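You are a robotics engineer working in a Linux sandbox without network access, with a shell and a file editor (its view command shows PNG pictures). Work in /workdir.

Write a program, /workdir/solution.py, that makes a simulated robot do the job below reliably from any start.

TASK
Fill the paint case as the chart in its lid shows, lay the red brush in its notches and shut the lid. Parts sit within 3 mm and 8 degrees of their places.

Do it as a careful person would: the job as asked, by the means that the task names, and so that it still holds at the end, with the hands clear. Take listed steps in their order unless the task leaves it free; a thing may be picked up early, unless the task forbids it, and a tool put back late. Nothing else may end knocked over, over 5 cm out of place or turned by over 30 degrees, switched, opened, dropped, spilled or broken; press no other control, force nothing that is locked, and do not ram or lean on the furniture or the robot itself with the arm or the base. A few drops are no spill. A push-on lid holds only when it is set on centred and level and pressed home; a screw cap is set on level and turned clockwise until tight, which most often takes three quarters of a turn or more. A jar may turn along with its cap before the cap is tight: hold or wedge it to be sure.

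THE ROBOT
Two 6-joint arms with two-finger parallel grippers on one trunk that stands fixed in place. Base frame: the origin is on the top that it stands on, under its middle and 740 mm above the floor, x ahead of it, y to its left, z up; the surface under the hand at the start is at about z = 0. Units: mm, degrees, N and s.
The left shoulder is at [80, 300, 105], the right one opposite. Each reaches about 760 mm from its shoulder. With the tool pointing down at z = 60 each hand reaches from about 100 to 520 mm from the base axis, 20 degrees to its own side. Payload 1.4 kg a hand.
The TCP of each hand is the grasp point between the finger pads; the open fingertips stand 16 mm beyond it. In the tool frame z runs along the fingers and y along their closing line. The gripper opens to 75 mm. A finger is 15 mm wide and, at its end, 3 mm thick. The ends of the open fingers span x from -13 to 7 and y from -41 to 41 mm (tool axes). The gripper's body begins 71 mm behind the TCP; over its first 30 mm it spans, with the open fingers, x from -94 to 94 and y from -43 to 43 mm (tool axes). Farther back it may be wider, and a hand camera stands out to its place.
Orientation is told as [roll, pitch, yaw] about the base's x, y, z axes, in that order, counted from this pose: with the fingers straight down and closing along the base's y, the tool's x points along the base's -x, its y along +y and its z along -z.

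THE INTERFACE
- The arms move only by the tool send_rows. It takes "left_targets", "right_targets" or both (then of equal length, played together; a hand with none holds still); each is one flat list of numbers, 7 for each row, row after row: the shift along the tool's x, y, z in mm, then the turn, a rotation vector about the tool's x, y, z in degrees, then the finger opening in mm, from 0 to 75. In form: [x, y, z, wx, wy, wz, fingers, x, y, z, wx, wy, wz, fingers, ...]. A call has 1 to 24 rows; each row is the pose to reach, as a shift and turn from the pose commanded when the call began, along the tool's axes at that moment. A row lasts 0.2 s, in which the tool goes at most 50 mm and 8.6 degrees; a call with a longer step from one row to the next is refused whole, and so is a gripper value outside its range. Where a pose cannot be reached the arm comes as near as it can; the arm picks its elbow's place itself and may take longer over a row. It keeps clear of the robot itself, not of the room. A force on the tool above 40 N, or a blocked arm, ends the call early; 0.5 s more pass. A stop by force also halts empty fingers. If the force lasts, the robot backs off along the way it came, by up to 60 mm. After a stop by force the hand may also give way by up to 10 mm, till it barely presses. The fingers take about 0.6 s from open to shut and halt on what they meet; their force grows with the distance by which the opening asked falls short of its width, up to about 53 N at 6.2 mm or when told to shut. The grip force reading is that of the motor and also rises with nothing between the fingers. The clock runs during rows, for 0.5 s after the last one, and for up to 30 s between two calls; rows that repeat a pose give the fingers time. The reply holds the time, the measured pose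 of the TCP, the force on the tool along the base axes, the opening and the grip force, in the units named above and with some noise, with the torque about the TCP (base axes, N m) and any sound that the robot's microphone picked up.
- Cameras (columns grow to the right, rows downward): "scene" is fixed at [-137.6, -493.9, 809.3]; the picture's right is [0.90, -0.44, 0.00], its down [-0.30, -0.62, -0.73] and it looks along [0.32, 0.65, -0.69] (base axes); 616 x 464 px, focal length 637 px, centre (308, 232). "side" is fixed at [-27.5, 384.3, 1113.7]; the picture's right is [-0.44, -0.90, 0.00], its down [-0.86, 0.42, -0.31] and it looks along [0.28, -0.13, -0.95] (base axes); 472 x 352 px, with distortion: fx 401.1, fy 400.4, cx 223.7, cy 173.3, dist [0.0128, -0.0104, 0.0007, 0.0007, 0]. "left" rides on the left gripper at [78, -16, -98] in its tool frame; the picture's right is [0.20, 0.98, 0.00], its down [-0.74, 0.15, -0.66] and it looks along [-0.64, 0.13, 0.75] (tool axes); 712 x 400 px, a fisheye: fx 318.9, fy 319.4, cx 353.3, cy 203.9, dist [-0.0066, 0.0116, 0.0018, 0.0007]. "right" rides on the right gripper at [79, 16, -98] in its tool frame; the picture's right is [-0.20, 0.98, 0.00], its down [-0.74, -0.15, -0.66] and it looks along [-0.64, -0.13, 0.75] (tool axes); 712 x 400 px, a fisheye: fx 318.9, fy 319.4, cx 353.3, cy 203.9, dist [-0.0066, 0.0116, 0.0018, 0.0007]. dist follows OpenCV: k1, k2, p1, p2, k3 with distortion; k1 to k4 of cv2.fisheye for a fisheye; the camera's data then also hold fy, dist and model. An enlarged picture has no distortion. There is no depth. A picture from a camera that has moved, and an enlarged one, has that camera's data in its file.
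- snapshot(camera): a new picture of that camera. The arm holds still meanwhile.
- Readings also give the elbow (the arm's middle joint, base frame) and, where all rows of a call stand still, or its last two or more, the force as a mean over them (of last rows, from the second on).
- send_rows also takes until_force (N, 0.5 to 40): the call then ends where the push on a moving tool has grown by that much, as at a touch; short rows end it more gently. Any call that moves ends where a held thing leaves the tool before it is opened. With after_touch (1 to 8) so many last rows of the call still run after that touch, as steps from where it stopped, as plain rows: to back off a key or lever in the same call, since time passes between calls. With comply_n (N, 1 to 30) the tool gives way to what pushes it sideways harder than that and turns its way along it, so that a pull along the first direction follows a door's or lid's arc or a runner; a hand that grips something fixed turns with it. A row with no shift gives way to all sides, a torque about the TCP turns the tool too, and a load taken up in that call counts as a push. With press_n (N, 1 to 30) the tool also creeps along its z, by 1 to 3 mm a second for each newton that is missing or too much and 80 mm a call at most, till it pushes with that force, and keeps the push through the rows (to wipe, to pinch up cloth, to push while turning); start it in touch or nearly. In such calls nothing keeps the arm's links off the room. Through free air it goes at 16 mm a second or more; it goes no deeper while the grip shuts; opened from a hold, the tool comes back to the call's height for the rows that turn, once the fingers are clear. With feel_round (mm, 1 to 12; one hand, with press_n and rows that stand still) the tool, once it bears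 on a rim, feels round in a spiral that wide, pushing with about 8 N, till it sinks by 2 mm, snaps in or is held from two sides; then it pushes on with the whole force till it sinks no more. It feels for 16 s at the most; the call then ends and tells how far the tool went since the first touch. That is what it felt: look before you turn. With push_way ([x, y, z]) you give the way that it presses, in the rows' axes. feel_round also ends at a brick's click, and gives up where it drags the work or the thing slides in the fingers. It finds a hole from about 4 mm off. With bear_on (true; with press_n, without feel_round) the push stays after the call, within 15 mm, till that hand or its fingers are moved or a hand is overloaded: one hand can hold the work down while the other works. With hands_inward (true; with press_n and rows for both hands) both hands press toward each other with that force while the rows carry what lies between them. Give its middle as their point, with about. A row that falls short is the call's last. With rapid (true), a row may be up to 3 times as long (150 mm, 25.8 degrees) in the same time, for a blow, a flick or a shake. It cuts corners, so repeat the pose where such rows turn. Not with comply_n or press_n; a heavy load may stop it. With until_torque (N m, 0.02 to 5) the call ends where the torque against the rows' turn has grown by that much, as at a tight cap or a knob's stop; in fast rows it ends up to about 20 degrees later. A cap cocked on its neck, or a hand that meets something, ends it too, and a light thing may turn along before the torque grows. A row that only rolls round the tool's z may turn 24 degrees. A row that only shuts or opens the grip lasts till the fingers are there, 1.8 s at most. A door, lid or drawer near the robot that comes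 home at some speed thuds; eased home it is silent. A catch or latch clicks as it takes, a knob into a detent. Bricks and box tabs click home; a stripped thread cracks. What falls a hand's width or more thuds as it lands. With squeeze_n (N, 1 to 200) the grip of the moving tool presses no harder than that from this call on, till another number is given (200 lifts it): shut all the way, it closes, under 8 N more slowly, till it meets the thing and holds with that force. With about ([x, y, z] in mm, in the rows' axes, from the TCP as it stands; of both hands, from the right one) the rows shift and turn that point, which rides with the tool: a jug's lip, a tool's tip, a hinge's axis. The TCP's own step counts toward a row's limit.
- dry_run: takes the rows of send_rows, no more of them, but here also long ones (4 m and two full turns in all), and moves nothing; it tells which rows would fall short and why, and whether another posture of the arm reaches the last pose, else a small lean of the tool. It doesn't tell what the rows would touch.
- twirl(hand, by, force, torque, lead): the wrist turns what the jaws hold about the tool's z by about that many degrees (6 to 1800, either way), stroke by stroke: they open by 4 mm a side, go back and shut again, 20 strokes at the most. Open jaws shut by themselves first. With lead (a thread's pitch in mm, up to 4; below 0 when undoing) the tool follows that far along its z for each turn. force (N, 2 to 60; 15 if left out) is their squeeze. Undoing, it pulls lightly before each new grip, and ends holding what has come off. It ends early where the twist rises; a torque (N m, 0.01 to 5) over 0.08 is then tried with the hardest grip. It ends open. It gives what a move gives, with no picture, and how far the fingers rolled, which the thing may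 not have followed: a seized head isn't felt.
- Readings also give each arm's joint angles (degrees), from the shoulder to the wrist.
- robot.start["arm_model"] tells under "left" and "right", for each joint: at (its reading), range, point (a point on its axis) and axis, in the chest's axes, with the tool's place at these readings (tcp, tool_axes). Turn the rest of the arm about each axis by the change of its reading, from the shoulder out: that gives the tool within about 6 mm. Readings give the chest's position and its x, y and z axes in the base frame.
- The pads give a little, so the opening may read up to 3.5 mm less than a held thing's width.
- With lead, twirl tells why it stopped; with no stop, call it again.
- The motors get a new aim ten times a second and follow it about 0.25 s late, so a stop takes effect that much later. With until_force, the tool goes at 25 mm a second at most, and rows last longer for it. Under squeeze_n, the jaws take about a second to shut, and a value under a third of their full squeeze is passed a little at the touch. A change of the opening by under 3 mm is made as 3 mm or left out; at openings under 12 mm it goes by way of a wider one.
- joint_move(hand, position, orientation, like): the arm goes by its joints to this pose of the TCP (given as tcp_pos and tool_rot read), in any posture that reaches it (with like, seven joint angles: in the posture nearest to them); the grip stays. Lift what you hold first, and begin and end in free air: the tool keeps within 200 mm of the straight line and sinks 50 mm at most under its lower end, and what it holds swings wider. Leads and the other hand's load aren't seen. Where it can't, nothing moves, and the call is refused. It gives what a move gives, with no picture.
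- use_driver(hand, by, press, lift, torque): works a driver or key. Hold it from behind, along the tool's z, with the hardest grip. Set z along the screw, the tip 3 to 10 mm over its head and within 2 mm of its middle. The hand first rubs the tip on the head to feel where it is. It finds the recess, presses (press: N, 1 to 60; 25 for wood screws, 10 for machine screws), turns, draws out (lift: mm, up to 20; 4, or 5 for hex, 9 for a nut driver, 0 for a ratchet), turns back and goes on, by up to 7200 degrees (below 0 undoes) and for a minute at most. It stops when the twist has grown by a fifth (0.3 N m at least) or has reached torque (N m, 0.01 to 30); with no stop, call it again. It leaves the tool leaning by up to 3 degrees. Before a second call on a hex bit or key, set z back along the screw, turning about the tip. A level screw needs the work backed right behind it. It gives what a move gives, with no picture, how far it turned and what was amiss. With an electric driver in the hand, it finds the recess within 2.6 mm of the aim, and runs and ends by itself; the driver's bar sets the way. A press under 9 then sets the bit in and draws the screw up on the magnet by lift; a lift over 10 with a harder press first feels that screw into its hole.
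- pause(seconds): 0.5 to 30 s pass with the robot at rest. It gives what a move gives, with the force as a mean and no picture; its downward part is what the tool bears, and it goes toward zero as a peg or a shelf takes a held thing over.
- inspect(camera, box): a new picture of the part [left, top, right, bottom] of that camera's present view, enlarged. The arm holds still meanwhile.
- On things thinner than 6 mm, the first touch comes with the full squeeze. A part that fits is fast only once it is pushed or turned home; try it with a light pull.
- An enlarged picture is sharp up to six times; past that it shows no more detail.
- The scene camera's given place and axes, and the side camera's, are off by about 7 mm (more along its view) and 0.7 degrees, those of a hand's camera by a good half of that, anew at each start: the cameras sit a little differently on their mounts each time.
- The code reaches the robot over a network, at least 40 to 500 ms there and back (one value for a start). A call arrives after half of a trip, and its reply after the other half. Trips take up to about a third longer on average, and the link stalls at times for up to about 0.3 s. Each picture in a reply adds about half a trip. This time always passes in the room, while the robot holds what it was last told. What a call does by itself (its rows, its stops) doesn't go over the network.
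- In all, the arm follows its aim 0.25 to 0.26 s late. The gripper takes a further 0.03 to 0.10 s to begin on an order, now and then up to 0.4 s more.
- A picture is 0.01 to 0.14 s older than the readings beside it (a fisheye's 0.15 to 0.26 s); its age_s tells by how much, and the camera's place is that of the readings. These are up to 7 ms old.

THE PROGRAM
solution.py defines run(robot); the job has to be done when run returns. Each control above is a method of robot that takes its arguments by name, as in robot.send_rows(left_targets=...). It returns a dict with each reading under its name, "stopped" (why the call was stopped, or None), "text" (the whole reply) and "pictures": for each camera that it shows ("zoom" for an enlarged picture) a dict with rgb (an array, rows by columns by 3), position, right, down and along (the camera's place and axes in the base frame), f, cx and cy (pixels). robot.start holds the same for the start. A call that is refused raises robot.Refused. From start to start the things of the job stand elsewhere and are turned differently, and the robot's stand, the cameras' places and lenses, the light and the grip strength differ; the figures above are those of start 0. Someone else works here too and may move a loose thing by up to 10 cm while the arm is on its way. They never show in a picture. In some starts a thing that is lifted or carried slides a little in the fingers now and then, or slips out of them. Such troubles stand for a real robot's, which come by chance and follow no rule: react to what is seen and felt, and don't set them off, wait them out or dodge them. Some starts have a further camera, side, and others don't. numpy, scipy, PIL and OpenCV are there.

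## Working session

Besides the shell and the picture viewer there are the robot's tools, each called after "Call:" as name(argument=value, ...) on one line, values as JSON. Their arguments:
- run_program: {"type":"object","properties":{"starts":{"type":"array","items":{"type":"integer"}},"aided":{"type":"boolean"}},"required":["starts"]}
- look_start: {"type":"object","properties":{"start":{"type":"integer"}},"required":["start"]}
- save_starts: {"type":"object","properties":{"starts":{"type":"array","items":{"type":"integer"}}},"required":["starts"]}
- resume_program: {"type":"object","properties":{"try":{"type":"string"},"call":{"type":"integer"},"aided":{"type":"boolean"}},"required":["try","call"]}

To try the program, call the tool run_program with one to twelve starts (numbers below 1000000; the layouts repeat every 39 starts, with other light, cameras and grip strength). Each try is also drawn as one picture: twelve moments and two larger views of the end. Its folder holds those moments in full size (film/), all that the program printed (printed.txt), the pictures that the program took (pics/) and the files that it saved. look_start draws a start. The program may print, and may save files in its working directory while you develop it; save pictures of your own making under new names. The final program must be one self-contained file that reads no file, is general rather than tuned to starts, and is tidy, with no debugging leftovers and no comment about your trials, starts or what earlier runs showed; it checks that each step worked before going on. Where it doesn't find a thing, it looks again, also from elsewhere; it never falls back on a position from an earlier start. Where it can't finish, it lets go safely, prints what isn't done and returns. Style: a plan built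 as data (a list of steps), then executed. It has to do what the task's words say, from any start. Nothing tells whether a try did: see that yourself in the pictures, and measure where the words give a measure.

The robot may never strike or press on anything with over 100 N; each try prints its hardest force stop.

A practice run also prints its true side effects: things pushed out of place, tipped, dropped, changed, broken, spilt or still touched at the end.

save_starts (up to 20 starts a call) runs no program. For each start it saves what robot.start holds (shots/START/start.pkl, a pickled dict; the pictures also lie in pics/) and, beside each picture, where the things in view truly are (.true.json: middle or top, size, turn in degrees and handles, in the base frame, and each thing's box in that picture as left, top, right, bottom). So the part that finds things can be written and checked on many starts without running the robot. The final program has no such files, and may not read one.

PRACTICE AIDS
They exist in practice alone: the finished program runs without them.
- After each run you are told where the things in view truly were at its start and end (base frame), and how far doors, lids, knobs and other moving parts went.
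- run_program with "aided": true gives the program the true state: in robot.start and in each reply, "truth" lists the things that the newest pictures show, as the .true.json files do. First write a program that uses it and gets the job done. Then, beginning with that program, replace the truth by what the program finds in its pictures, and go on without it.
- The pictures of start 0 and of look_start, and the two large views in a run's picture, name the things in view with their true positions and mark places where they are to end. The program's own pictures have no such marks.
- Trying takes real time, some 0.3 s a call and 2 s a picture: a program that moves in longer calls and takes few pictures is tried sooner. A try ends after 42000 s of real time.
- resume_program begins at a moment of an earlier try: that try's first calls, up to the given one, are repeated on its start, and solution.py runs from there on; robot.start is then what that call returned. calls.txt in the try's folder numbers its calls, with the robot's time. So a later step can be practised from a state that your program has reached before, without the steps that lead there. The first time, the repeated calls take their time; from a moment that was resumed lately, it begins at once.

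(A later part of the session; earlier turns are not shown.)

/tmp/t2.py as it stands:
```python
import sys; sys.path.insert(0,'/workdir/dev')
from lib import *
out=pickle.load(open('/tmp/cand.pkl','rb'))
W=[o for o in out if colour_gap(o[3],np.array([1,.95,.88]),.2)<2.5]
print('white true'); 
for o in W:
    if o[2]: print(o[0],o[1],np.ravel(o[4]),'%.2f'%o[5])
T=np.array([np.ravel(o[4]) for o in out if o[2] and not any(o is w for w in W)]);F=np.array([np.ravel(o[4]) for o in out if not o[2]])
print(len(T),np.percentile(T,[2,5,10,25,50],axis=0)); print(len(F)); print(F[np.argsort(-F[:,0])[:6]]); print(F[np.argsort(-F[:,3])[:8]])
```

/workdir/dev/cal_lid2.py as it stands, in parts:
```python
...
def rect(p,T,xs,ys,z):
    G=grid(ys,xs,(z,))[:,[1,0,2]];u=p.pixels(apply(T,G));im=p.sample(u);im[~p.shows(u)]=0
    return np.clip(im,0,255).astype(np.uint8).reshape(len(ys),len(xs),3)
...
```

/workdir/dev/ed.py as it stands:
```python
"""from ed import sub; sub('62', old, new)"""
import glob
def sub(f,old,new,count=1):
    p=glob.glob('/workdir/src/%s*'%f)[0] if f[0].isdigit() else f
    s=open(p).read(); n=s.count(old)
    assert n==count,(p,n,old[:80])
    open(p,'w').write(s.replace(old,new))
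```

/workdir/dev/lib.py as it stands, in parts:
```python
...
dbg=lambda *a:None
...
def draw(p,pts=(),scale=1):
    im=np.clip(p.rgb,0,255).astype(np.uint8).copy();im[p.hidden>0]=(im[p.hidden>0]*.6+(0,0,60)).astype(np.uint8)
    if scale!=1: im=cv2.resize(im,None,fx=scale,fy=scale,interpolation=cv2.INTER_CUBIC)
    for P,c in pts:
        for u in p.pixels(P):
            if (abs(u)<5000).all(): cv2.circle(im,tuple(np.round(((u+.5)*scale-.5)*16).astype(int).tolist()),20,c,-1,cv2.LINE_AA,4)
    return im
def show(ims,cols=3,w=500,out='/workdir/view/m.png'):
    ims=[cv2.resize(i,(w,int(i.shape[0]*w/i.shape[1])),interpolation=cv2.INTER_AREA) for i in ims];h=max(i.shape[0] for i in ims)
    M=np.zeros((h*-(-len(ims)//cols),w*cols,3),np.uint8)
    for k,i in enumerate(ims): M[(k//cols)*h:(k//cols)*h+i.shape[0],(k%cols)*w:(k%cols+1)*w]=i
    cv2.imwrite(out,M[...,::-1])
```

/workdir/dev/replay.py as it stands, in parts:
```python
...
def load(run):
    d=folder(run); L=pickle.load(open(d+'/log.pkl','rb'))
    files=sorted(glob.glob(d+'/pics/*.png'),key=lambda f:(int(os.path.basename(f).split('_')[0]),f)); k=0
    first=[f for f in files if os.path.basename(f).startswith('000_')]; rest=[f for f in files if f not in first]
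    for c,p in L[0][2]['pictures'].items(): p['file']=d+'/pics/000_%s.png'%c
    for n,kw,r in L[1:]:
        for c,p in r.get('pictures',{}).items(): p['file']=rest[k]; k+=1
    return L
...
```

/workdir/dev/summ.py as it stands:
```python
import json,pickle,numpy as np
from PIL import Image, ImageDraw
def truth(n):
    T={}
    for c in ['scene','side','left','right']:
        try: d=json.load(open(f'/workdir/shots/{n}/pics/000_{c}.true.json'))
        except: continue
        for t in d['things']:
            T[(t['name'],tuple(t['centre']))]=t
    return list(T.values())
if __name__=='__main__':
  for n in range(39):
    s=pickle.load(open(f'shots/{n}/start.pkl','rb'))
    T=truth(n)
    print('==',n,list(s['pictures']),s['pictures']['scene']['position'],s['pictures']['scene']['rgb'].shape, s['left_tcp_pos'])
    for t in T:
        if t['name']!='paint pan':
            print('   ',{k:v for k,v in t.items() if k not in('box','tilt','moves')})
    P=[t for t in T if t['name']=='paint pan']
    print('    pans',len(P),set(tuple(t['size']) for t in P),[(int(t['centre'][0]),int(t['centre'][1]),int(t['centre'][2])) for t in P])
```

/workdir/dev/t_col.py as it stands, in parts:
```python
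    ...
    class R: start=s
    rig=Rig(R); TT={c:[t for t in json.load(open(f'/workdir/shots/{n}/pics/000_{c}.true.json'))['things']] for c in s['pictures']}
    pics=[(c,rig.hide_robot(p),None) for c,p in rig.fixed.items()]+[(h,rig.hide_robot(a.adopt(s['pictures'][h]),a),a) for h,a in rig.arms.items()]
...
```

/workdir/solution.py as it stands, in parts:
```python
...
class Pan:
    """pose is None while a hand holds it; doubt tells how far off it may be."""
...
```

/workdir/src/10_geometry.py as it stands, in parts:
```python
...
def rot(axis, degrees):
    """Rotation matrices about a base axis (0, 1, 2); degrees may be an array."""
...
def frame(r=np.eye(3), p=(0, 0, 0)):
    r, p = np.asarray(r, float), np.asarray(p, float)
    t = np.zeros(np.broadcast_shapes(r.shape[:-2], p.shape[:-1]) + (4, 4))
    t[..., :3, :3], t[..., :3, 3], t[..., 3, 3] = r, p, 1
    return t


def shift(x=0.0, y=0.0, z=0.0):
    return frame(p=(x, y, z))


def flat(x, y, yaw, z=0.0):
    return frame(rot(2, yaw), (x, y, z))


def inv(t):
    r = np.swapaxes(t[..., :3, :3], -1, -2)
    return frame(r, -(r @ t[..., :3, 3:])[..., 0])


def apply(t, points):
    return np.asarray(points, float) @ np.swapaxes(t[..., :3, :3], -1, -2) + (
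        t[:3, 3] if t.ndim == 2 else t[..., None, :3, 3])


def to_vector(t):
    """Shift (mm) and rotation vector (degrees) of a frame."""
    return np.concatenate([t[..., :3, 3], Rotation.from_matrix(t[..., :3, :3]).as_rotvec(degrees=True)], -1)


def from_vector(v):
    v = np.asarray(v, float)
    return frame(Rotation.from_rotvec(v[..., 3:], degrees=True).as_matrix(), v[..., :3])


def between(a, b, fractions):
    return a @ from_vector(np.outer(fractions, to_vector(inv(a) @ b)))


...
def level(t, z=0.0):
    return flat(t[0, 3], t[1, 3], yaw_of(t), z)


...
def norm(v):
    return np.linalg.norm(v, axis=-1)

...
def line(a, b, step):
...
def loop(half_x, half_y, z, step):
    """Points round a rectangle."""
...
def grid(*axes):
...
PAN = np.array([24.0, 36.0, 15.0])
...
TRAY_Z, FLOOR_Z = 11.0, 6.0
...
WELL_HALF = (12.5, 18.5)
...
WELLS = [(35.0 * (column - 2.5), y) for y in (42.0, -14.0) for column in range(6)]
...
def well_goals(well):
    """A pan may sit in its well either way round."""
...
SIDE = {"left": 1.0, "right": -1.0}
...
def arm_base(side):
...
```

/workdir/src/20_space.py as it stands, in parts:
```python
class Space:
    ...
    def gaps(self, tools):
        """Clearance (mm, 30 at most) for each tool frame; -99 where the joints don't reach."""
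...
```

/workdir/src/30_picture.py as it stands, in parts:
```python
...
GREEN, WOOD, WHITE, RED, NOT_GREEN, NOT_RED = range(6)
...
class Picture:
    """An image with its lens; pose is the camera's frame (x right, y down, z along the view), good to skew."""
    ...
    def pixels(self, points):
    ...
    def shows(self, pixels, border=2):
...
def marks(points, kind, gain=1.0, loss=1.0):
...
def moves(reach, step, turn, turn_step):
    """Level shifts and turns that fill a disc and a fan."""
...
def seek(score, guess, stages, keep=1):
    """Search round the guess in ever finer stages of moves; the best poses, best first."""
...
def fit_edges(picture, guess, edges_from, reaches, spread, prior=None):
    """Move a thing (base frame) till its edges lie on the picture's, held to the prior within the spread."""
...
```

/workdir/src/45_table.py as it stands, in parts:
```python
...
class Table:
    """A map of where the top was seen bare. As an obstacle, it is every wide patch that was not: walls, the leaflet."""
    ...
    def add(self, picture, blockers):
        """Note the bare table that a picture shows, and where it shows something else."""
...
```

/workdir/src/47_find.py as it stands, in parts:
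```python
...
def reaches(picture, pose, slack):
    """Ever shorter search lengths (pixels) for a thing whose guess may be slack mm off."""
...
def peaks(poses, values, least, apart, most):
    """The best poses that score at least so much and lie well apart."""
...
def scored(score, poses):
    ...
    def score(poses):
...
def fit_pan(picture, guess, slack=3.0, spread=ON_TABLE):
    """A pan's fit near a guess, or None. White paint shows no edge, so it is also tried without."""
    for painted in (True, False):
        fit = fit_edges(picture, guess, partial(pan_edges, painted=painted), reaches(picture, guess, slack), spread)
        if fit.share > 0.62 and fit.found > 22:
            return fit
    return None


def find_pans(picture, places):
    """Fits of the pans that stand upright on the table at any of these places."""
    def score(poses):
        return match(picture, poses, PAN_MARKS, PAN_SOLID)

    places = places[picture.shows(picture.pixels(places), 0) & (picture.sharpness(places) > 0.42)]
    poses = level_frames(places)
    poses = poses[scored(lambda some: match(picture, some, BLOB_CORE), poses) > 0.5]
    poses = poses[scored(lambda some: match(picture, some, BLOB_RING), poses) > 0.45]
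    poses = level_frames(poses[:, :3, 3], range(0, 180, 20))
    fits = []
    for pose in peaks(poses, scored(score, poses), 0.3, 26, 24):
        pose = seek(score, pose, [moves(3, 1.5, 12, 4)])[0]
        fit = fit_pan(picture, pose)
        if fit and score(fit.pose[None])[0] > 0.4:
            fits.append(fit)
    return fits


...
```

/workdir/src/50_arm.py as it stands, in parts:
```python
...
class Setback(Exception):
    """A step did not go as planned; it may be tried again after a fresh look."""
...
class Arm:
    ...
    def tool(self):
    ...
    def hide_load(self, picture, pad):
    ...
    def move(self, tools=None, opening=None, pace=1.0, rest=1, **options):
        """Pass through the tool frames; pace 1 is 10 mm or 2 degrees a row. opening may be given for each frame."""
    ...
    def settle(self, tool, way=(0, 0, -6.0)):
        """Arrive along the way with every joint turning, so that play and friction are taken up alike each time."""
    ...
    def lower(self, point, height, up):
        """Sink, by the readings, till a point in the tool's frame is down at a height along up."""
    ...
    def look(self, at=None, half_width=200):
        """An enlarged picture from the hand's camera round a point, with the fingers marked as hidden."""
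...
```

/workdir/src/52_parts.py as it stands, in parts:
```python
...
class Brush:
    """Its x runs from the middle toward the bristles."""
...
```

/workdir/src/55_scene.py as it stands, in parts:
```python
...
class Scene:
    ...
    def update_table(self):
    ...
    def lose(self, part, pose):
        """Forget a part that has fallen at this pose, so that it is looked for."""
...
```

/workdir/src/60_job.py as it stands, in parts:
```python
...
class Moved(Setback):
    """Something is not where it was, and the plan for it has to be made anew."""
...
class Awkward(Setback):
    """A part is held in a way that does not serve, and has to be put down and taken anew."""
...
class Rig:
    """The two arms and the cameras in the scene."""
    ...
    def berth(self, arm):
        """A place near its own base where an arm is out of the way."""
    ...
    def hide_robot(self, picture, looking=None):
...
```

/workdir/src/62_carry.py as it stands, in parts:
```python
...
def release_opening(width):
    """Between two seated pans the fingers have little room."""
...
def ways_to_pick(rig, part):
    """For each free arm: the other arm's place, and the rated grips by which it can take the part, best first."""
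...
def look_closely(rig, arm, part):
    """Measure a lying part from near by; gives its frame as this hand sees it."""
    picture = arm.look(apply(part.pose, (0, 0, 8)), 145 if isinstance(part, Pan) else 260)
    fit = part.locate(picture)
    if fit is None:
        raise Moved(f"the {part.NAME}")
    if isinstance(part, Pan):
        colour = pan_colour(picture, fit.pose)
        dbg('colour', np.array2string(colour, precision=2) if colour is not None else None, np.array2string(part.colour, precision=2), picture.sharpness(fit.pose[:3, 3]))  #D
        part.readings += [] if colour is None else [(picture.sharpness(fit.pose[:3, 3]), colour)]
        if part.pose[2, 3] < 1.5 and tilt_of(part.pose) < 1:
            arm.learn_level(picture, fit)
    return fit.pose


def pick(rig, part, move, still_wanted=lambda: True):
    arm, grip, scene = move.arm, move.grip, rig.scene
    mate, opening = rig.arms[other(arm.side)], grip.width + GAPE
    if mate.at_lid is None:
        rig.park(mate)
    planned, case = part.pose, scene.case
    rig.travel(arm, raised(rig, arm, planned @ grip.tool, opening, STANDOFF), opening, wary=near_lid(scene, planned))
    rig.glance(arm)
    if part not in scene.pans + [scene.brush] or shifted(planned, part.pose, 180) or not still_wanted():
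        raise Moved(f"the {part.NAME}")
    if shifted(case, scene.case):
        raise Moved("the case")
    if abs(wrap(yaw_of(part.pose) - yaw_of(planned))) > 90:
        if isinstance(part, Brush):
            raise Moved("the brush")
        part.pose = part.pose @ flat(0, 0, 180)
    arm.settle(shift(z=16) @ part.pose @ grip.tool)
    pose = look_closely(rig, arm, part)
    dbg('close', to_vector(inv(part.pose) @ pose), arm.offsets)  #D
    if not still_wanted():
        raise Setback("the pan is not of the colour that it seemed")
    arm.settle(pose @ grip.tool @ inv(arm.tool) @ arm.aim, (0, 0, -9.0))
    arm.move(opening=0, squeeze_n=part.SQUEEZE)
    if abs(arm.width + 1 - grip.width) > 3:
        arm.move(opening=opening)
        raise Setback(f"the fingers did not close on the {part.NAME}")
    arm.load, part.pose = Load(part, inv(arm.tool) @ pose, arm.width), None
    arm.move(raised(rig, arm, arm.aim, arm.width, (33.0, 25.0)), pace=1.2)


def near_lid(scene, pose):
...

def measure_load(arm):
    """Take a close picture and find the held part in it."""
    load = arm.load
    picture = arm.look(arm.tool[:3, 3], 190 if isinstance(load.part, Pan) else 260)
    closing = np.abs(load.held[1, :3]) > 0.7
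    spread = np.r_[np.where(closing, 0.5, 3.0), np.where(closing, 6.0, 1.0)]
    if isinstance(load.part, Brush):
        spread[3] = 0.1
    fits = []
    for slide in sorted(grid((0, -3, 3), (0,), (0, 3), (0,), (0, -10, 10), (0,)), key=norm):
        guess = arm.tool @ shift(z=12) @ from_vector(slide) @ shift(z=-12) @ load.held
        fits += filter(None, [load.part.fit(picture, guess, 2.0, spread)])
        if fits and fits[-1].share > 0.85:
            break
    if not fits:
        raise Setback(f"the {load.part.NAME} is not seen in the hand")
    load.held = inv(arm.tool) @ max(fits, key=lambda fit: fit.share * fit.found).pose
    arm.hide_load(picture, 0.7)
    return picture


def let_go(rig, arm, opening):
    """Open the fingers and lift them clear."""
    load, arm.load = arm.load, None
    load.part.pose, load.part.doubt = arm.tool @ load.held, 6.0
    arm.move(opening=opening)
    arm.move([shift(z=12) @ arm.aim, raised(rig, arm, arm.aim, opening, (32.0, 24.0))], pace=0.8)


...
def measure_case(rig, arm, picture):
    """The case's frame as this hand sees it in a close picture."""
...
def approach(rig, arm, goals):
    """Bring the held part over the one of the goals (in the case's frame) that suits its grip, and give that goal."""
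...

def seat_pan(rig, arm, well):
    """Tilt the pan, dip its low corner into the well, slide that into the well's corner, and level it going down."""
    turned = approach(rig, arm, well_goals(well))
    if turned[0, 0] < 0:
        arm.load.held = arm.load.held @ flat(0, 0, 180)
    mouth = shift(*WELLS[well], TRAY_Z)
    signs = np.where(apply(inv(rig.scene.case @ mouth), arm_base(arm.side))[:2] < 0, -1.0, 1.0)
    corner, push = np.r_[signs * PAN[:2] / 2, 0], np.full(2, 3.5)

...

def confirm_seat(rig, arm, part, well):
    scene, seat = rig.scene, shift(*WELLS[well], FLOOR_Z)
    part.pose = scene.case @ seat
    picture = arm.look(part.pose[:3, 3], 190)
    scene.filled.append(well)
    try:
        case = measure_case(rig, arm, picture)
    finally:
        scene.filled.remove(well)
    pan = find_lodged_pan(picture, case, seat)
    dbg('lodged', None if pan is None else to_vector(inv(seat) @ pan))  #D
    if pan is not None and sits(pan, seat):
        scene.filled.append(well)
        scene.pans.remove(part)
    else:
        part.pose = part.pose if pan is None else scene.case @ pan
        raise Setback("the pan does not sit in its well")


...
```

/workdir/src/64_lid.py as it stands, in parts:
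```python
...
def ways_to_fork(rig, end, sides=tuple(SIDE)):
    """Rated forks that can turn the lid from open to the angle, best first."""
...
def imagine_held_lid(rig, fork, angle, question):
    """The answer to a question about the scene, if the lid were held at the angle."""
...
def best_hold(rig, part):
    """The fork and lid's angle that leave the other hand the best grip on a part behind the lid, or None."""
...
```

```bash
cd /workdir/dev; cat > /tmp/e.py <<'EOF'
import sys,re; sys.path.insert(0,'/workdir/dev')
from ed import sub
sub('40','''    marks(grid((-8, 0, 8), (-14, -5, 5, 14), (15.2,)), NOT_GREEN),
    marks([loop(12.1, 18.1, z, 10) for z in (3, 10)], WHITE),
''','''    marks(grid((0,), (-9, 0, 9), (15.2,)), NOT_GREEN), marks(loop(10, 16, 15.1, 7), NOT_GREEN, 1.0, 1.5),
    marks([loop(12.1, 18.1, z, 10) for z in (3, 10)], WHITE, 0.7, 0.4),
''')
EOF
python /tmp/e.py; python /tmp/t.py; python /tmp/t2.py
```

```text
white true
2 left [0.54 1.   0.87 0.97 1.   0.87] 1.21
3 scene [0.4  1.   0.78 0.78 1.   0.76] 0.43
3 left [0.52 1.   0.94 0.63 0.82 0.94] 1.38
7 right [0.88 0.89 0.99 0.97 0.85 0.98] 1.33
7 left [0.38 1.   0.63 0.75 1.   0.68] 1.17
8 side [0.25 1.   0.43 0.68 1.13 0.36] 0.57
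8 side [0.31 1.   0.55 0.6  1.21 0.59] 0.59
8 side [0.28 1.   0.37 0.62 1.21 0.36] 0.53
9 left [0.4  1.   0.7  0.76 1.   0.69] 0.99
9 side [0.22 1.   0.26 0.42 1.   0.41] 0.59
9 side [0.25 1.   0.51 0.51 1.   0.49] 0.56
10 left [0.42 1.   0.86 0.83 1.   0.81] 0.85
11 scene [0.52 1.   0.81 0.94 1.   0.81] 0.44
11 side [0.26 1.   0.49 0.54 1.   0.51] 0.51
12 side [0.21 1.   0.45 0.46 1.   0.45] 0.51
12 side [0.15 1.   0.51 0.4  1.   0.49] 0.51
14 scene [0.49 1.   0.78 0.92 1.   0.79] 0.46
15 left [0.51 1.   0.93 0.95 1.   0.92] 1.31
15 side [0.4  1.   0.41 0.73 1.   0.42] 0.42
18 scene [0.31 0.77 0.74 0.56 0.72 0.73] 0.45
19 scene [0.47 1.   0.9  0.88 1.21 0.89] 0.53
20 side [0.22 1.   0.58 0.5  1.   0.6 ] 0.58
20 side [0.25 1.   0.51 0.49 0.82 0.49] 0.58
21 scene [0.4  1.   0.83 0.8  1.   0.85] 0.46
21 left [0.4  1.   0.72 0.82 1.   0.72] 1.25
22 scene [0.38 1.   0.75 0.74 1.   0.8 ] 0.46
26 side [0.29 0.71 0.55 0.49 0.67 0.4 ] 0.52
26 side [0.37 1.   0.31 0.46 1.   0.33] 0.49
29 right [0.25 0.84 0.48 0.42 0.87 0.48] 0.72
31 scene [0.3  1.   0.86 0.66 1.   0.86] 0.53
31 side [0.2  1.   0.45 0.35 1.   0.5 ] 0.52
32 right [0.19 1.   0.11 0.35 1.   0.17] 0.65
32 left [0.45 1.   0.77 0.87 1.   0.79] 0.89
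33 left [0.5  1.   0.92 0.89 0.82 0.91] 1.06
33 left [0.15 0.54 0.43 0.3  0.53 0.29] 0.81
34 scene [0.42 1.   0.87 0.82 1.   0.85] 0.57
34 scene [0.31 1.   0.27 0.56 1.21 0.55] 0.52
34 side [0.36 1.   0.44 0.32 1.   0.44] 0.43
35 side [0.53 0.56 0.35 0.68 0.47 0.41] 0.50
35 side [0.29 1.   0.48 0.72 0.82 0.6 ] 0.51
36 left [0.42 1.   0.73 0.82 1.   0.73] 1.23
36 side [0.32 1.   0.05 0.34 1.   0.09] 0.62
38 left [0.52 1.   0.95 0.77 1.   0.96] 1.27
353 [[0.32 0.53 0.3  0.37 0.46 0.27]
 [0.41 0.6  0.39 0.45 0.59 0.35]
 [0.58 0.72 0.52 0.55 0.73 0.45]
 [0.7  1.   0.7  0.69 1.   0.63]
 [0.8  1.   0.78 0.8  1.   0.76]]
1156
[[0.84 0.62 0.36 0.79 0.55 0.42]
 [0.82 0.52 0.46 0.76 0.4  0.51]
 [0.78 0.53 0.18 0.71 0.48 0.16]
 [0.75 0.64 0.19 0.72 0.66 0.18]
 [0.74 0.4  0.6  0.69 0.28 0.55]
 [0.74 1.   0.49 0.68 1.   0.44]]
[[0.71 0.48 0.3  0.88 0.55 0.3 ]
 [0.45 0.45 0.56 0.88 0.29 0.56]
 [0.73 0.65 0.42 0.84 0.62 0.46]
 [0.47 0.69 0.4  0.81 0.81 0.4 ]
 [0.59 0.66 0.23 0.81 0.68 0.27]
 [0.84 0.62 0.36 0.79 0.55 0.42]
 [0.62 0.63 0.44 0.79 0.65 0.43]
 [0.4  0.71 0.69 0.78 0.65 0.66]]
```

```bash
cd /workdir/dev; cat > /tmp/t2.py <<'EOF'
import sys; sys.path.insert(0,'/workdir/dev')
from lib import *
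out=pickle.load(open('/tmp/cand.pkl','rb'))
for sp,sc,vis in ((.62,.5,.66),(.62,.55,.7),(.62,.6,.7)):
  acc=[o for o in out if (o[4][0][0]>sp and o[4][0][2]>sc and o[4][0][1]>vis) or (o[4][0][0]<=sp and o[4][1][0]>.72 and o[4][1][2]>sc and o[4][1][1]>vis)]
  print(sum(o[2] for o in acc),[(o[0],o[1],np.ravel(o[4]),o[3]) for o in acc if not o[2]])
EOF
python /tmp/t2.py
```

```text
301 [(24, 'left', array([0.2 , 0.68, 0.52, 0.73, 0.8 , 0.57]), array([0.88, 0.63, 0.46], dtype=float32))]
295 [(24, 'left', array([0.2 , 0.68, 0.52, 0.73, 0.8 , 0.57]), array([0.88, 0.63, 0.46], dtype=float32))]
287 []
```

```bash
cd /workdir/dev; cat > /tmp/e.py <<'EOF'
import sys,re; sys.path.insert(0,'/workdir/dev')
from ed import sub
sub('47','''    for painted in (True, False):
        fit = fit_edges(picture, guess, partial(pan_edges, painted=painted), reaches(picture, guess, slack), spread)
        if fit.share > 0.62 and fit.found > 22:
''','''    for painted, least in ((True, 0.62), (False, 0.7)):
        fit = fit_edges(picture, guess, partial(pan_edges, painted=painted), reaches(picture, guess, slack), spread)
        if fit.share > least and fit.found > 22:
''')
sub('47','''    for pose in peaks(poses, scored(score, poses), 0.3, 26, 24):
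        pose = seek(score, pose, [moves(3, 1.5, 12, 4)])[0]
        fit = fit_pan(picture, pose)
        if fit and score(fit.pose[None])[0] > 0.4:
            fits.append(fit)
''','''    for pose in peaks(poses, scored(score, poses), 0.42, 26, 24):
        pose = seek(score, pose, [moves(3, 1.5, 12, 4)])[0]
        in_view = picture.shows(picture.pixels(apply(pose, loop(12, 18, PAN[2], 4)))).mean() > 0.7
        fit = fit_pan(picture, pose, 4.0) if in_view and score(pose[None])[0] > 0.52 else None
        if fit and score(fit.pose[None])[0] > 0.55:
            fits.append(fit)
''')
sub('62','''    if fit is None:
        raise Moved(f"the {part.NAME}")
''','''    if fit is None:
        rig.scene.lose(part, part.pose)
        raise Moved(f"the {part.NAME}")
''')
sub('62','''    arm.settle(shift(z=16) @ part.pose @ grip.tool)
''','''    if part.doubt > 10:
        part.pose = level(look_closely(rig, arm, part), part.pose[2, 3])
    arm.settle(shift(z=16) @ part.pose @ grip.tool)
''')
s=open('/workdir/src/62_carry.py').read()
a=s.index('def seat_pan'); b=s.index('def confirm_seat')
s=s[:a]+'''class Seating:
    """A held pan on its way into a well, which leaves it only half a millimetre a side.

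    The pan is tilted, its low corner dipped into the well and slid into the well's corner; then it can go down.
    gaps are from the low corner to the well's two walls, height is that corner's over the tray.
    """

    TILT, HOVER_GAP, DIP = (4.5, 6.0), 3.0, -1.6

    def __init__(self, rig, arm, well):
        self.rig, self.arm, self.mouth = rig, arm, shift(*WELLS[well], TRAY_Z)
        self.signs = np.where(apply(inv(rig.scene.case @ self.mouth), arm_base(arm.side))[:2] < 0, -1.0, 1.0)
        self.corner = np.r_[self.signs * PAN[:2] / 2, 0]
        self.measure()

    def measure(self, sunk=False):
        """A sunk pan's lower edges are hidden, so its place in the hand is then taken as it was."""
        arm = self.arm
        self.place = measure_case(self.rig, arm, look_at_load(arm, not sunk)) @ self.mouth
        self.pan = inv(self.place) @ arm.tool @ arm.load.held
        low = apply(self.pan, self.corner)
        self.gaps, self.height = WELL_HALF - self.signs * low[:2], low[2]
        dbg('gaps', self.gaps, 'h %.1f' % low[2], 'pan', to_vector(self.pan), 'held', to_vector(arm.load.held)[:3], 'sunk' * sunk)  #D

    def posed(self, gaps, height, tilt=1.0):
        r = rot(1, self.TILT[1] * tilt * self.signs[0]) @ rot(0, -self.TILT[0] * tilt * self.signs[1])
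        return frame(r, np.r_[self.signs * (np.array(WELL_HALF) - gaps), height]) @ shift(*-self.corner)

    def aim_for(self, pan):
        """The aim that moves the pan from where it was measured to this frame."""
        return self.place @ pan @ inv(self.place @ self.pan) @ self.arm.aim

    def hover(self):
        for n in range(7):
            wanted = self.posed(self.HOVER_GAP, 4.0 if self.height < 12 else 6.0)
            aim = between(self.arm.aim, self.aim_for(wanted), [1.0 if n < 2 else 0.7])[0]
            self.arm.settle(aim, self.place[:3, :3] @ np.r_[3 * self.signs, -6])
            self.measure()
            turn = to_vector(inv(wanted) @ self.pan)[3:]
            if (np.abs(self.gaps - self.HOVER_GAP).max() < 1.8 and 1 < self.height < 9
                    and abs(turn[2]) < 0.6 and norm(turn) < 1.8):
                break

    def slide(self):
        """Whether the low corner got into the well's corner."""
        up = self.place[:3, 2]
        self.arm.lower(apply(self.arm.load.held, self.corner), self.place[:3, 3] @ up + self.DIP, up)
        step = np.r_[self.signs * (self.gaps + 2.0), 0]
        for _ in range(5):
            self.arm.move(shift(*self.place[:3, :3] @ step) @ self.arm.aim, pace=0.2)
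            self.measure(sunk=True)
            if self.gaps.min() < -0.8:
                break
            if self.gaps.max() < 0.75 and self.height < -0.6:
                return True
            step = np.r_[self.signs * (self.gaps + 0.8) * (self.gaps > 0.6), np.clip(self.DIP - self.height, -2, 1)]
        return False

    def sink(self):
        """Whether the pan went down."""
        self.arm.move([self.aim_for(self.posed(self.gaps, -4.5, 0.8)), self.aim_for(self.posed(self.gaps + 1, -7, 0.1))],
                      pace=0.25)
        self.measure(sunk=True)
        return self.pan[2, 3] < -2.5 and np.abs(self.pan[:2, 3]).max() < 1.8


def seat_pan(rig, arm, well):
    if approach(rig, arm, well_goals(well))[0, 0] < 0:
        arm.load.held = arm.load.held @ flat(0, 0, 180)
    for _ in range(4):
        seating = Seating(rig, arm, well)
        seating.hover()
        if seating.slide() and seating.sink():
            break
        arm.move(shift(z=14) @ arm.tool, pace=0.5)
    else:
        raise Awkward("the pan did not go into its well")
    part = arm.load.part
    let_go(rig, arm, release_opening(PAN[np.abs(arm.load.held[1, :2]).argmax()]))
    confirm_seat(rig, arm, part, well)


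'''+s[b:]
a=s.index('def measure_load'); b=s.index('def let_go')
s=s[:a]+'''def look_at_load(arm, measure=True):
    """A close picture with the held part marked as hidden in it, after finding anew how that sits in the fingers."""
    load = arm.load
    picture = arm.look(arm.tool[:3, 3], 190 if isinstance(load.part, Pan) else 260)
    if measure:
        load.held = inv(arm.tool) @ find_load(picture, arm.tool, load)
    arm.hide_load(picture, 0.7)
    return picture


def find_load(picture, tool, load):
    """The held part's frame; between the pads it can only slide along them and turn about the closing line."""
    closing = np.abs(load.held[1, :3]) > 0.7
    spread = np.r_[np.where(closing, 0.5, 3.0), np.where(closing, 6.0, 1.0)]
    if isinstance(load.part, Brush):
        spread[3] = 0.1
    fits = []
    for slide in sorted(grid((0, -3, 3), (0,), (0, 3), (0,), (0, -10, 10), (0,)), key=norm):
        guess = tool @ shift(z=12) @ from_vector(slide) @ shift(z=-12) @ load.held
        fits += filter(None, [load.part.fit(picture, guess, 2.0, spread)])
        if fits and fits[-1].share > 0.85:
            break
    if not fits:
        raise Setback(f"the {load.part.NAME} is not seen in the hand")
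    dbg('  load fits', len(fits), max('%.2f/%d' % (f.share, f.shown) for f in fits)) if len(fits) > 1 or fits[0].share < .85 else 0  #D
    return max(fits, key=lambda fit: fit.share * fit.found).pose


'''+s[b:]
s=s.replace('measure_load(arm)','look_at_load(arm)')
open('/workdir/src/62_carry.py','w').write(s)
EOF
python /tmp/e.py; cat > oracle.py <<'EOF'
"""A Rig set up from the truth of a saved start, for planner tests."""
from lib import *
from summ import truth
def world(n):
    T=truth(n);c=[t for t in T if t['name']=='paint case'][0]
    case=flat(*c['centre'][:2],c['yaw'])@shift(0,2)
    pans=[flat(*t['centre'][:2],t['yaw']) for t in T if t['name']=='paint pan']
    lf=[t for t in T if t['name']=='leaflet']
    b=[t for t in T if t['name']=='watercolour brush'][0]
    return case,pans,flat(*lf[0]['centre'][:2],lf[0]['yaw']) if lf else None,flat(*b['centre'][:2],b['yaw'],18)
def oracle(n):
    s=pickle.load(open(f'/workdir/shots/{n}/start.pkl','rb'))
    class R: start=s
    rig=Rig(R); sc=rig.scene; case,pans,lf,brush=world(n)
    sc.case,sc.case_doubt=case,3; sc.pans=[Pan(p,3,[(1,np.ones(3))]) for p in pans]; sc.brush=Brush(brush,3); sc.rest=level(brush)
    C=Table.CELLS; bare=(C[...,0]>-90)&(C[...,0]<760)&(abs(C[...,1])<720)
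    if lf is not None:
        L=apply(inv(lf),C.reshape(-1,3)).reshape(C.shape); bare=(L[...,0]>-230)&(L[...,0]<970)&(L[...,1]<110)&(L[...,1]>-690)&~((abs(L[...,0])<215)&(abs(L[...,1])<100))
    sc.table.bare=bare; sc.table.unseen=1.0*~bare; sc.update_table()
    for a in rig.arms.values():
        a.read=a.sent=rig.berth(a); a.offsets*=0
    return rig
EOF
cat > /tmp/t.py <<'EOF'
import sys; sys.path.insert(0,'/workdir/dev')
from oracle import *
for n in range(39):
    rig=oracle(n); t=time.time(); F=ways_to_fork(rig,-4.); H=[len(ways_to_fork(rig,55.,[s])) for s in SIDE]
    print(n,len(F),H,[(f.arm.side,f.x,f.flip,f.slant,f.slopes) for f in F[:1]],'%.0fs'%(time.time()-t))
EOF
python /tmp/t.py
```

```text
0 4 [41, 0] [('left', 92, -1, 0, (45, 64))] 3s
1 4 [24, 18] [('left', 105, -1, 20, (45, 64))] 3s
2 2 [52, 39] [('left', -92, -1, -20, (45, 64))] 3s
3 8 [4, 18] [('left', 105, 1, -20, (45, 64))] 2s
4 1 [1, 39] [('left', -105, 1, 0, (45, 64))] 3s
5 1 [12, 6] [('right', -92, 1, -40, (45, 64))] 2s
6 6 [1, 33] [('right', 105, -1, 0, (45, 64))] 3s
7 0 [27, 0] [] 2s
8 10 [21, 48] [('right', 105, -1, 0, (45, 64))] 3s
9 11 [12, 44] [('right', 105, -1, 0, (45, 64))] 3s
10 12 [52, 17] [('left', 105, 1, 0, (45, 64))] 3s
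11 12 [5, 23] [('right', 105, -1, 0, (45, 64))] 3s
12 8 [10, 12] [('left', 92, 1, 0, (45, 64))] 2s
13 14 [33, 0] [('left', -92, -1, 20, (45, 78))] 2s
14 0 [0, 42] [] 3s
15 11 [16, 32] [('left', -92, 1, 0, (45, 64))] 3s
16 13 [46, 17] [('left', 105, 1, 0, (45, 64))] 3s
17 4 [3, 24] [('right', 92, -1, 40, (52, 110))] 2s
18 8 [4, 18] [('right', 105, -1, 20, (45, 64))] 3s
19 5 [20, 12] [('left', 105, -1, 20, (45, 64))] 2s
20 2 [0, 44] [('right', 92, -1, 0, (45, 64))] 2s
21 1 [0, 27] [('right', -92, 1, -60, (52, 110))] 2s
22 5 [15, 12] [('left', 105, -1, 20, (45, 64))] 2s
23 6 [17, 2] [('left', 105, -1, 0, (45, 64))] 2s
24 7 [45, 0] [('left', -105, -1, 20, (45, 64))] 2s
25 14 [34, 0] [('left', 92, -1, 0, (45, 64))] 2s
26 2 [0, 41] [('right', 92, -1, 0, (45, 64))] 2s
27 2 [0, 32] [('right', 92, -1, 0, (45, 64))] 2s
28 8 [22, 0] [('left', 105, -1, 0, (45, 64))] 2s
29 10 [15, 42] [('right', -92, -1, 0, (45, 64))] 3s
30 7 [39, 9] [('left', 105, 1, 0, (45, 64))] 2s
31 11 [11, 46] [('right', 92, -1, 0, (45, 64))] 3s
32 12 [41, 0] [('left', 92, -1, 0, (45, 64))] 2s
33 6 [50, 12] [('left', -92, -1, 0, (45, 64))] 3s
34 6 [1, 43] [('right', 105, -1, 0, (45, 64))] 2s
35 4 [38, 38] [('left', -105, -1, 0, (45, 64))] 3s
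36 11 [24, 27] [('right', -105, 1, -20, (45, 64))] 2s
37 0 [0, 0] [] 1s
38 13 [50, 25] [('right', 105, -1, 0, (45, 64))] 3s
```

```bash
cd /workdir/dev; cat > t_trap.py <<'EOF'
from oracle import *
for n in map(int,sys.argv[1:]):
    rig=oracle(n); sc=rig.scene; t=time.time(); out=[]
    for p in sc.pans:
        r=max([rated[0][0] for _,_,rated in ways_to_pick(rig,p) if rated],default=-99)
        if r<3:
            h=best_hold(rig,p) if near_lid(sc,p.pose) else None
            g=imagine_held_lid(rig,*h,lambda: max(r[0][0] for _,_,r in ways_to_pick(rig,p) if r)) if h else -99
            out.append((np.round(apply(inv(sc.case),p.pose[:3,3])[:2]-(0,82)).astype(int).tolist(),np.round(p.pose[:2,3]).astype(int).tolist(),'%.1f'%r,h and (h[0].arm.side,h[0].x,h[0].slant,h[1]),'%.1f'%g))
    print(n,len(sc.pans),*out,'%.0fs'%(time.time()-t),flush=True)
EOF
(python t_trap.py $(seq 0 19) > /tmp/a.txt & python t_trap.py $(seq 20 38) > /tmp/b.txt; wait); cat /tmp/a.txt /tmp/b.txt
```

```text
20 12 ([97, 60], [472, -179], '-99.0', None, '-99.0') 5sTraceback (most recent call last):
  File "/workdir/dev/t_trap.py", line 7, in <module>
    h=best_hold(rig,p) if near_lid(sc,p.pose) else None
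      ~~~~~~~~~^^^^^^^
  File "/workdir/src/64_lid.py", line 116, in best_hold
    holds += [(rating, fork, angle)] * (rating > -np.inf)
             ~~~~~~~~~~~~~~~~~~~~~~~~^~~~~~~~~~~~~~~~~~~~
TypeError: can't multiply sequence by non-int of type 'numpy.bool'
Traceback (most recent call last):
  File "/workdir/dev/t_trap.py", line 7, in <module>
    h=best_hold(rig,p) if near_lid(sc,p.pose) else None
      ~~~~~~~~~^^^^^^^
  File "/workdir/src/64_lid.py", line 116, in best_hold
    holds += [(rating, fork, angle)] * (rating > -np.inf)
             ~~~~~~~~~~~~~~~~~~~~~~~~^~~~~~~~~~~~~~~~~~~~
TypeError: can't multiply sequence by non-int of type 'numpy.bool'
```

```bash
cd /workdir/dev; sed -i 's/holds += \[(rating, fork, angle)\] \* (rating > -np.inf)/holds += [(rating, fork, angle)] if rating > -np.inf else []/' ../src/64_lid.py; export OMP_NUM_THREADS=1 OPENBLAS_NUM_THREADS=1; (python t_trap.py $(seq 0 19) > /tmp/a.txt & python t_trap.py $(seq 20 38) > /tmp/b.txt; wait); cat /tmp/a.txt /tmp/b.txt
```

```text
0 12 ([117, 57], [248, 35], '-99.0', ('left', 105, 0, 55.0), '10.7') 5s
1 12 ([112, 62], [293, -192], '-99.0', ('left', 92, 20, 55.0), '12.3') ([-101, 85], [507, -207], '-99.0', ('left', 92, 20, 55.0), '10.7') 8s
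2 12 ([-108, 81], [439, 100], '-99.0', ('right', 105, 40, 55.0), '10.9') 8s
3 12 ([16, 97], [524, 55], '-99.0', ('right', 92, 20, 30.0), '8.9') ([133, 75], [500, -62], '-99.0', ('left', -55, 0, 55.0), '9.7') ([156, 160], [584, -86], '-99.0', ('left', -55, 0, 55.0), '8.6') 14s
4 12 ([128, 54], [499, -173], '-99.0', ('left', -105, 0, 30.0), '10.7') ([3, 103], [555, -51], '-99.0', None, '-99.0') ([93, 179], [626, -145], '-99.0', ('left', -105, 0, 55.0), '5.9') 13s
5 11 1s
6 12 1s
7 12 ([-179, 17], [541, -216], '-99.0', ('left', 105, 60, 30.0), '9.8') ([-39, 134], [361, -244], '-99.0', ('left', 105, 40, 55.0), '11.9') ([130, -242], [410, 165], '-99.0', None, '-99.0') 4s
8 12 ([93, 161], [575, -233], '2.6', ('left', -105, -20, 55.0), '9.6') 3s
9 12 ([14, 71], [517, -125], '-99.0', ('left', -92, -20, 30.0), '9.8') 3s
10 12 ([-113, 59], [441, 273], '-99.0', ('right', 105, 20, 55.0), '11.3') 4s
11 12 ([41, 43], [427, 28], '-99.0', ('right', 105, 0, 30.0), '8.7') ([-355, -11], [380, 425], '-99.0', None, '-99.0') 3s
12 12 ([78, 103], [526, 88], '-99.0', ('right', 105, 20, 30.0), '9.6') 5s
13 12 ([-13, 111], [333, 30], '-99.0', ('left', 55, 20, 55.0), '10.9') 6s
14 11 1s
15 12 ([-163, 40], [359, 182], '-99.0', ('right', 105, 20, 30.0), '10.8') 7s
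16 12 1s
17 12 ([40, 135], [485, -286], '-99.0', ('left', 105, 60, 55.0), '10.9') 4s
18 12 ([155, 205], [636, -51], '-99.0', None, '-99.0') 5s
19 12 1s
20 12 ([97, 60], [472, -179], '-99.0', None, '-99.0') 5s
21 12 ([-133, 67], [294, 80], '-99.0', ('right', -92, -20, 55.0), '11.1') 5s
22 12 2s
23 11 ([-278, -9], [560, -129], '-99.0', ('left', 105, 0, 55.0), '9.5') ([-20, 90], [300, -223], '-99.0', ('left', 105, 0, 55.0), '12.3') 8s
24 12 1s
25 12 ([-208, 16], [599, 37], '-2.4', None, '-99.0') ([27, 81], [362, -20], '-99.0', ('left', 92, 0, 55.0), '11.0') 7s
26 11 ([-374, 10], [446, 249], '-99.0', None, '-99.0') 1s
27 11 1s
28 12 1s
29 12 ([124, 71], [504, -261], '-99.0', ('left', -92, -20, 30.0), '10.8') 6s
30 12 2s
31 12 ([38, 42], [466, -186], '-99.0', ('left', -92, -20, 30.0), '9.0') 5s
32 12 ([139, 75], [202, 45], '-99.0', ('left', 55, 0, 55.0), '11.3') ([-252, 64], [593, 62], '-99.0', None, '-99.0') ([59, 124], [283, -3], '-99.0', ('left', 92, 0, 55.0), '11.4') 14s
33 12 1s
34 12 ([89, 179], [584, -122], '-99.0', ('left', 55, -20, 55.0), '5.7') 5s
35 12 ([64, 87], [369, -75], '-99.0', ('left', 55, 0, 55.0), '11.2') ([-84, 105], [480, 24], '-99.0', ('right', 105, 40, 55.0), '9.7') 14s
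36 12 ([-89, 71], [386, 140], '-99.0', ('right', -92, -20, 30.0), '11.4') ([-54, 206], [451, 264], '-99.0', None, '-99.0') 8s
37 11 1s
38 12 ([-57, 51], [426, 138], '-99.0', ('right', 105, 0, 30.0), '11.1') 7s
```

```bash
cd /workdir/dev; python - <<'EOF'
from oracle import *
ims=[]
for n in (7,11,26,36,20,4,32,18,37):
    s=pickle.load(open(f'/workdir/shots/{n}/start.pkl','rb')); p=Picture(s['pictures']['scene']); case,pans,lf,b=world(n)
    print(n,None if lf is None else to_vector(lf)[[0,1,5]])
    im=draw(p,[] if lf is None else [(apply(lf,loop(210,96.5,0,12)),(255,0,0)),(apply(lf,line((-210,0,265),(210,0,265),12)),(0,0,255))]); cv2.putText(im,str(n),(5,25),0,.9,(255,255,0),2); ims.append(im)
show(ims,3,520)
EOF
```

```text
7 [559. 325. -90.]
11 [528. 330. -87.]
26 [589. 178. -91.]
36 [611. 331. -88.]
20 [599. 189. -96.]
4 [566. 333. -85.]
32 None
18 [556. 386. -94.]
37 [554. 378. -89.]
```

View /workdir/view/m.png

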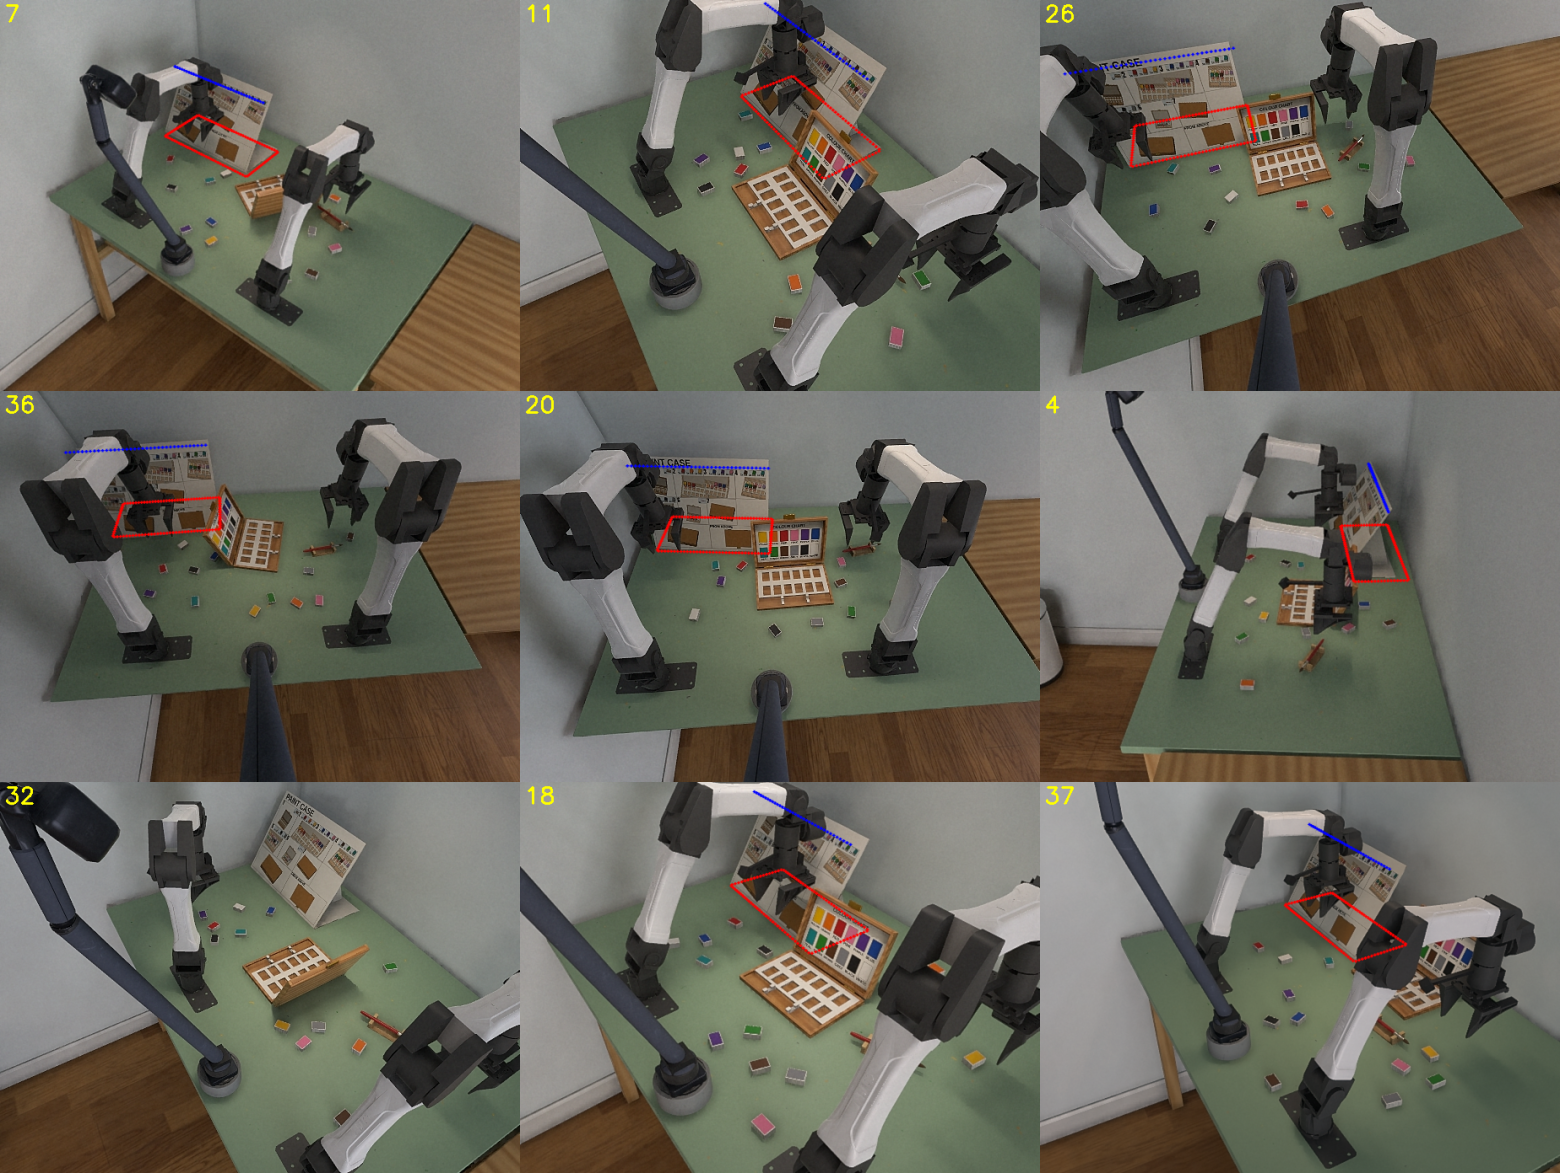

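```bash
cd /workdir/dev; cat > mk_tables.py <<'EOF'
from oracle import *
out={};ims=[]
for n in range(39):
    s=pickle.load(open(f'/workdir/shots/{n}/start.pkl','rb'))
    class R: start=s
    rig=Rig(R); T=rig.scene.table; case,pans,lf,b=world(n)
    for p in rig.fixed.values(): T.add(rig.hide_robot(p),[])
    _,lab,st,_=cv2.connectedComponentsWithStats(np.uint8(T.bare)); low=T.bare&(st[lab,4]>300)
    pts=Table.CELLS[low][:,:2]
    if lf is not None: pts=np.vstack([pts,apply(lf,loop(205,92,0,20))[:,:2]])
    hull=cv2.convexHull(np.float32(pts)); rect=cv2.minAreaRect(hull); out[n]=(rect,T.bare); print(n,np.round(np.r_[rect[0],rect[1],rect[2]]),None if lf is None else np.round(to_vector(lf)[[0,1,5]]),end=' | ')
    im=np.zeros(T.bare.shape+(3,),np.uint8); im[T.bare]=(0,120,0); px=lambda P:np.int32((P[:,1::-1]-(Table.YS[0],Table.XS[0]))/5)
    cv2.polylines(im,[px(cv2.boxPoints(rect))],True,(255,255,255))
    if lf is not None: cv2.polylines(im,[px(apply(lf,loop(210,96,0,20)))],True,(255,0,0))
    cv2.polylines(im,[px(apply(case,loop(122,80,0,20)))],True,(255,200,0)); cv2.polylines(im,[px(apply(case,loop(122,40,0,20)+(0,120,0)))],True,(255,100,0))
    for p in pans: cv2.circle(im,px(p[None,:3,3])[0].tolist(),3,(0,255,255),-1)
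    im=im[::-1,::-1][20:230,30:-30].copy(); cv2.putText(im,str(n),(5,20),0,.7,(255,255,0),2); ims.append(im)
pickle.dump(out,open('tables.pkl','wb')); show(ims,7,230)
EOF
python mk_tables.py
```

```text
0 [ 288.  222.  782. 1191.    1.] [561. 501. -91.] | 1 [  90. -526.  225.  483.   53.] None | 2 [ 283.   88. 1184.  780.   45.] None | 3 [ 332.   39.  780. 1102.    1.] [591. 381. -83.] | 4 [ 334.  -36. 1197.  796.   89.] [566. 333. -85.] | 5 [ 330.  122. 1190.  779.   90.] [608. 479. -93.] | 6 [ 322.  -48. 1195.  765.   90.] [588. 235. -85.] | 7 [ 285.  -34. 1324.  526.   65.] [559. 325. -90.] | 8 [ 357. -137. 1171.  795.   88.] None | 9 [ 320. -128. 1195.  750.   90.] None | 10 [ 355.  165. 1160.  790.   90.] None | 11 [ 286.  -18.  774. 1106.    1.] [528. 330. -87.] | 12 [ 338.  148. 1235.  775.   90.] [587. 446. -97.] | 13 [ 275.  212.  770. 1175.    0.] None | 14 [ 275. -178. 1165.  770.   90.] [558. 131. -91.] | 15 [ 318.  -32. 1208.  775.   89.] [586. 197. -95.] | 16 [ 338.  166.  772. 1162.    0.] None | 17 [ 335.  -26.  776. 1188.    0.] None | 18 [ 287.   35. 1158.  666.   85.] [556. 386. -94.] | 19 [ 259.  155. 1155.  745.   88.] [532. 415. -87.] | 20 [ 340. -118.  770. 1165.    0.] [599. 189. -96.] | 21 [ 343.   11.  776. 1108.    1.] [573. 313. -83.] | 22 [ 281. -287.  525.  784.   54.] None | 23 [ 315.    5. 1100.  700.   84.] [587. 315. -90.] | 24 [ 335.  180. 1160.  780.   90.] None | 25 [ 334.  118. 1111.  786.   88.] None | 26 [ 317. -118.  734. 1155.    0.] [589. 178. -91.] | 27 [ 328. -138. 1185.  765.   90.] [603. 158. -88.] | 28 [ 340.    5.  789. 1096.    1.] [590. 294. -93.] | 29 [ 283. -203. 1081.  663.   89.] None | 30 [ 335.  170. 1160.  760.   90.] None | 31 [ 342. -143.  775. 1205.   -0.] None | 32 [ 328.   98.  771. 1039.    0.] None | 33 [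 335.  140. 1153.  785.   45.] None | 34 [ 315.  -69.  772. 1018.    2.] [572. 239. -93.] | 35 [  17. -133.  537.  679.   45.] None | 36 [ 332.  -42.  766. 1157.    0.] [611. 331. -88.] | 37 [ 276.   10. 1166.  737.   89.] [554. 378. -89.] | 38 [ 350.   66.  774. 1178.    1.] None | 
```

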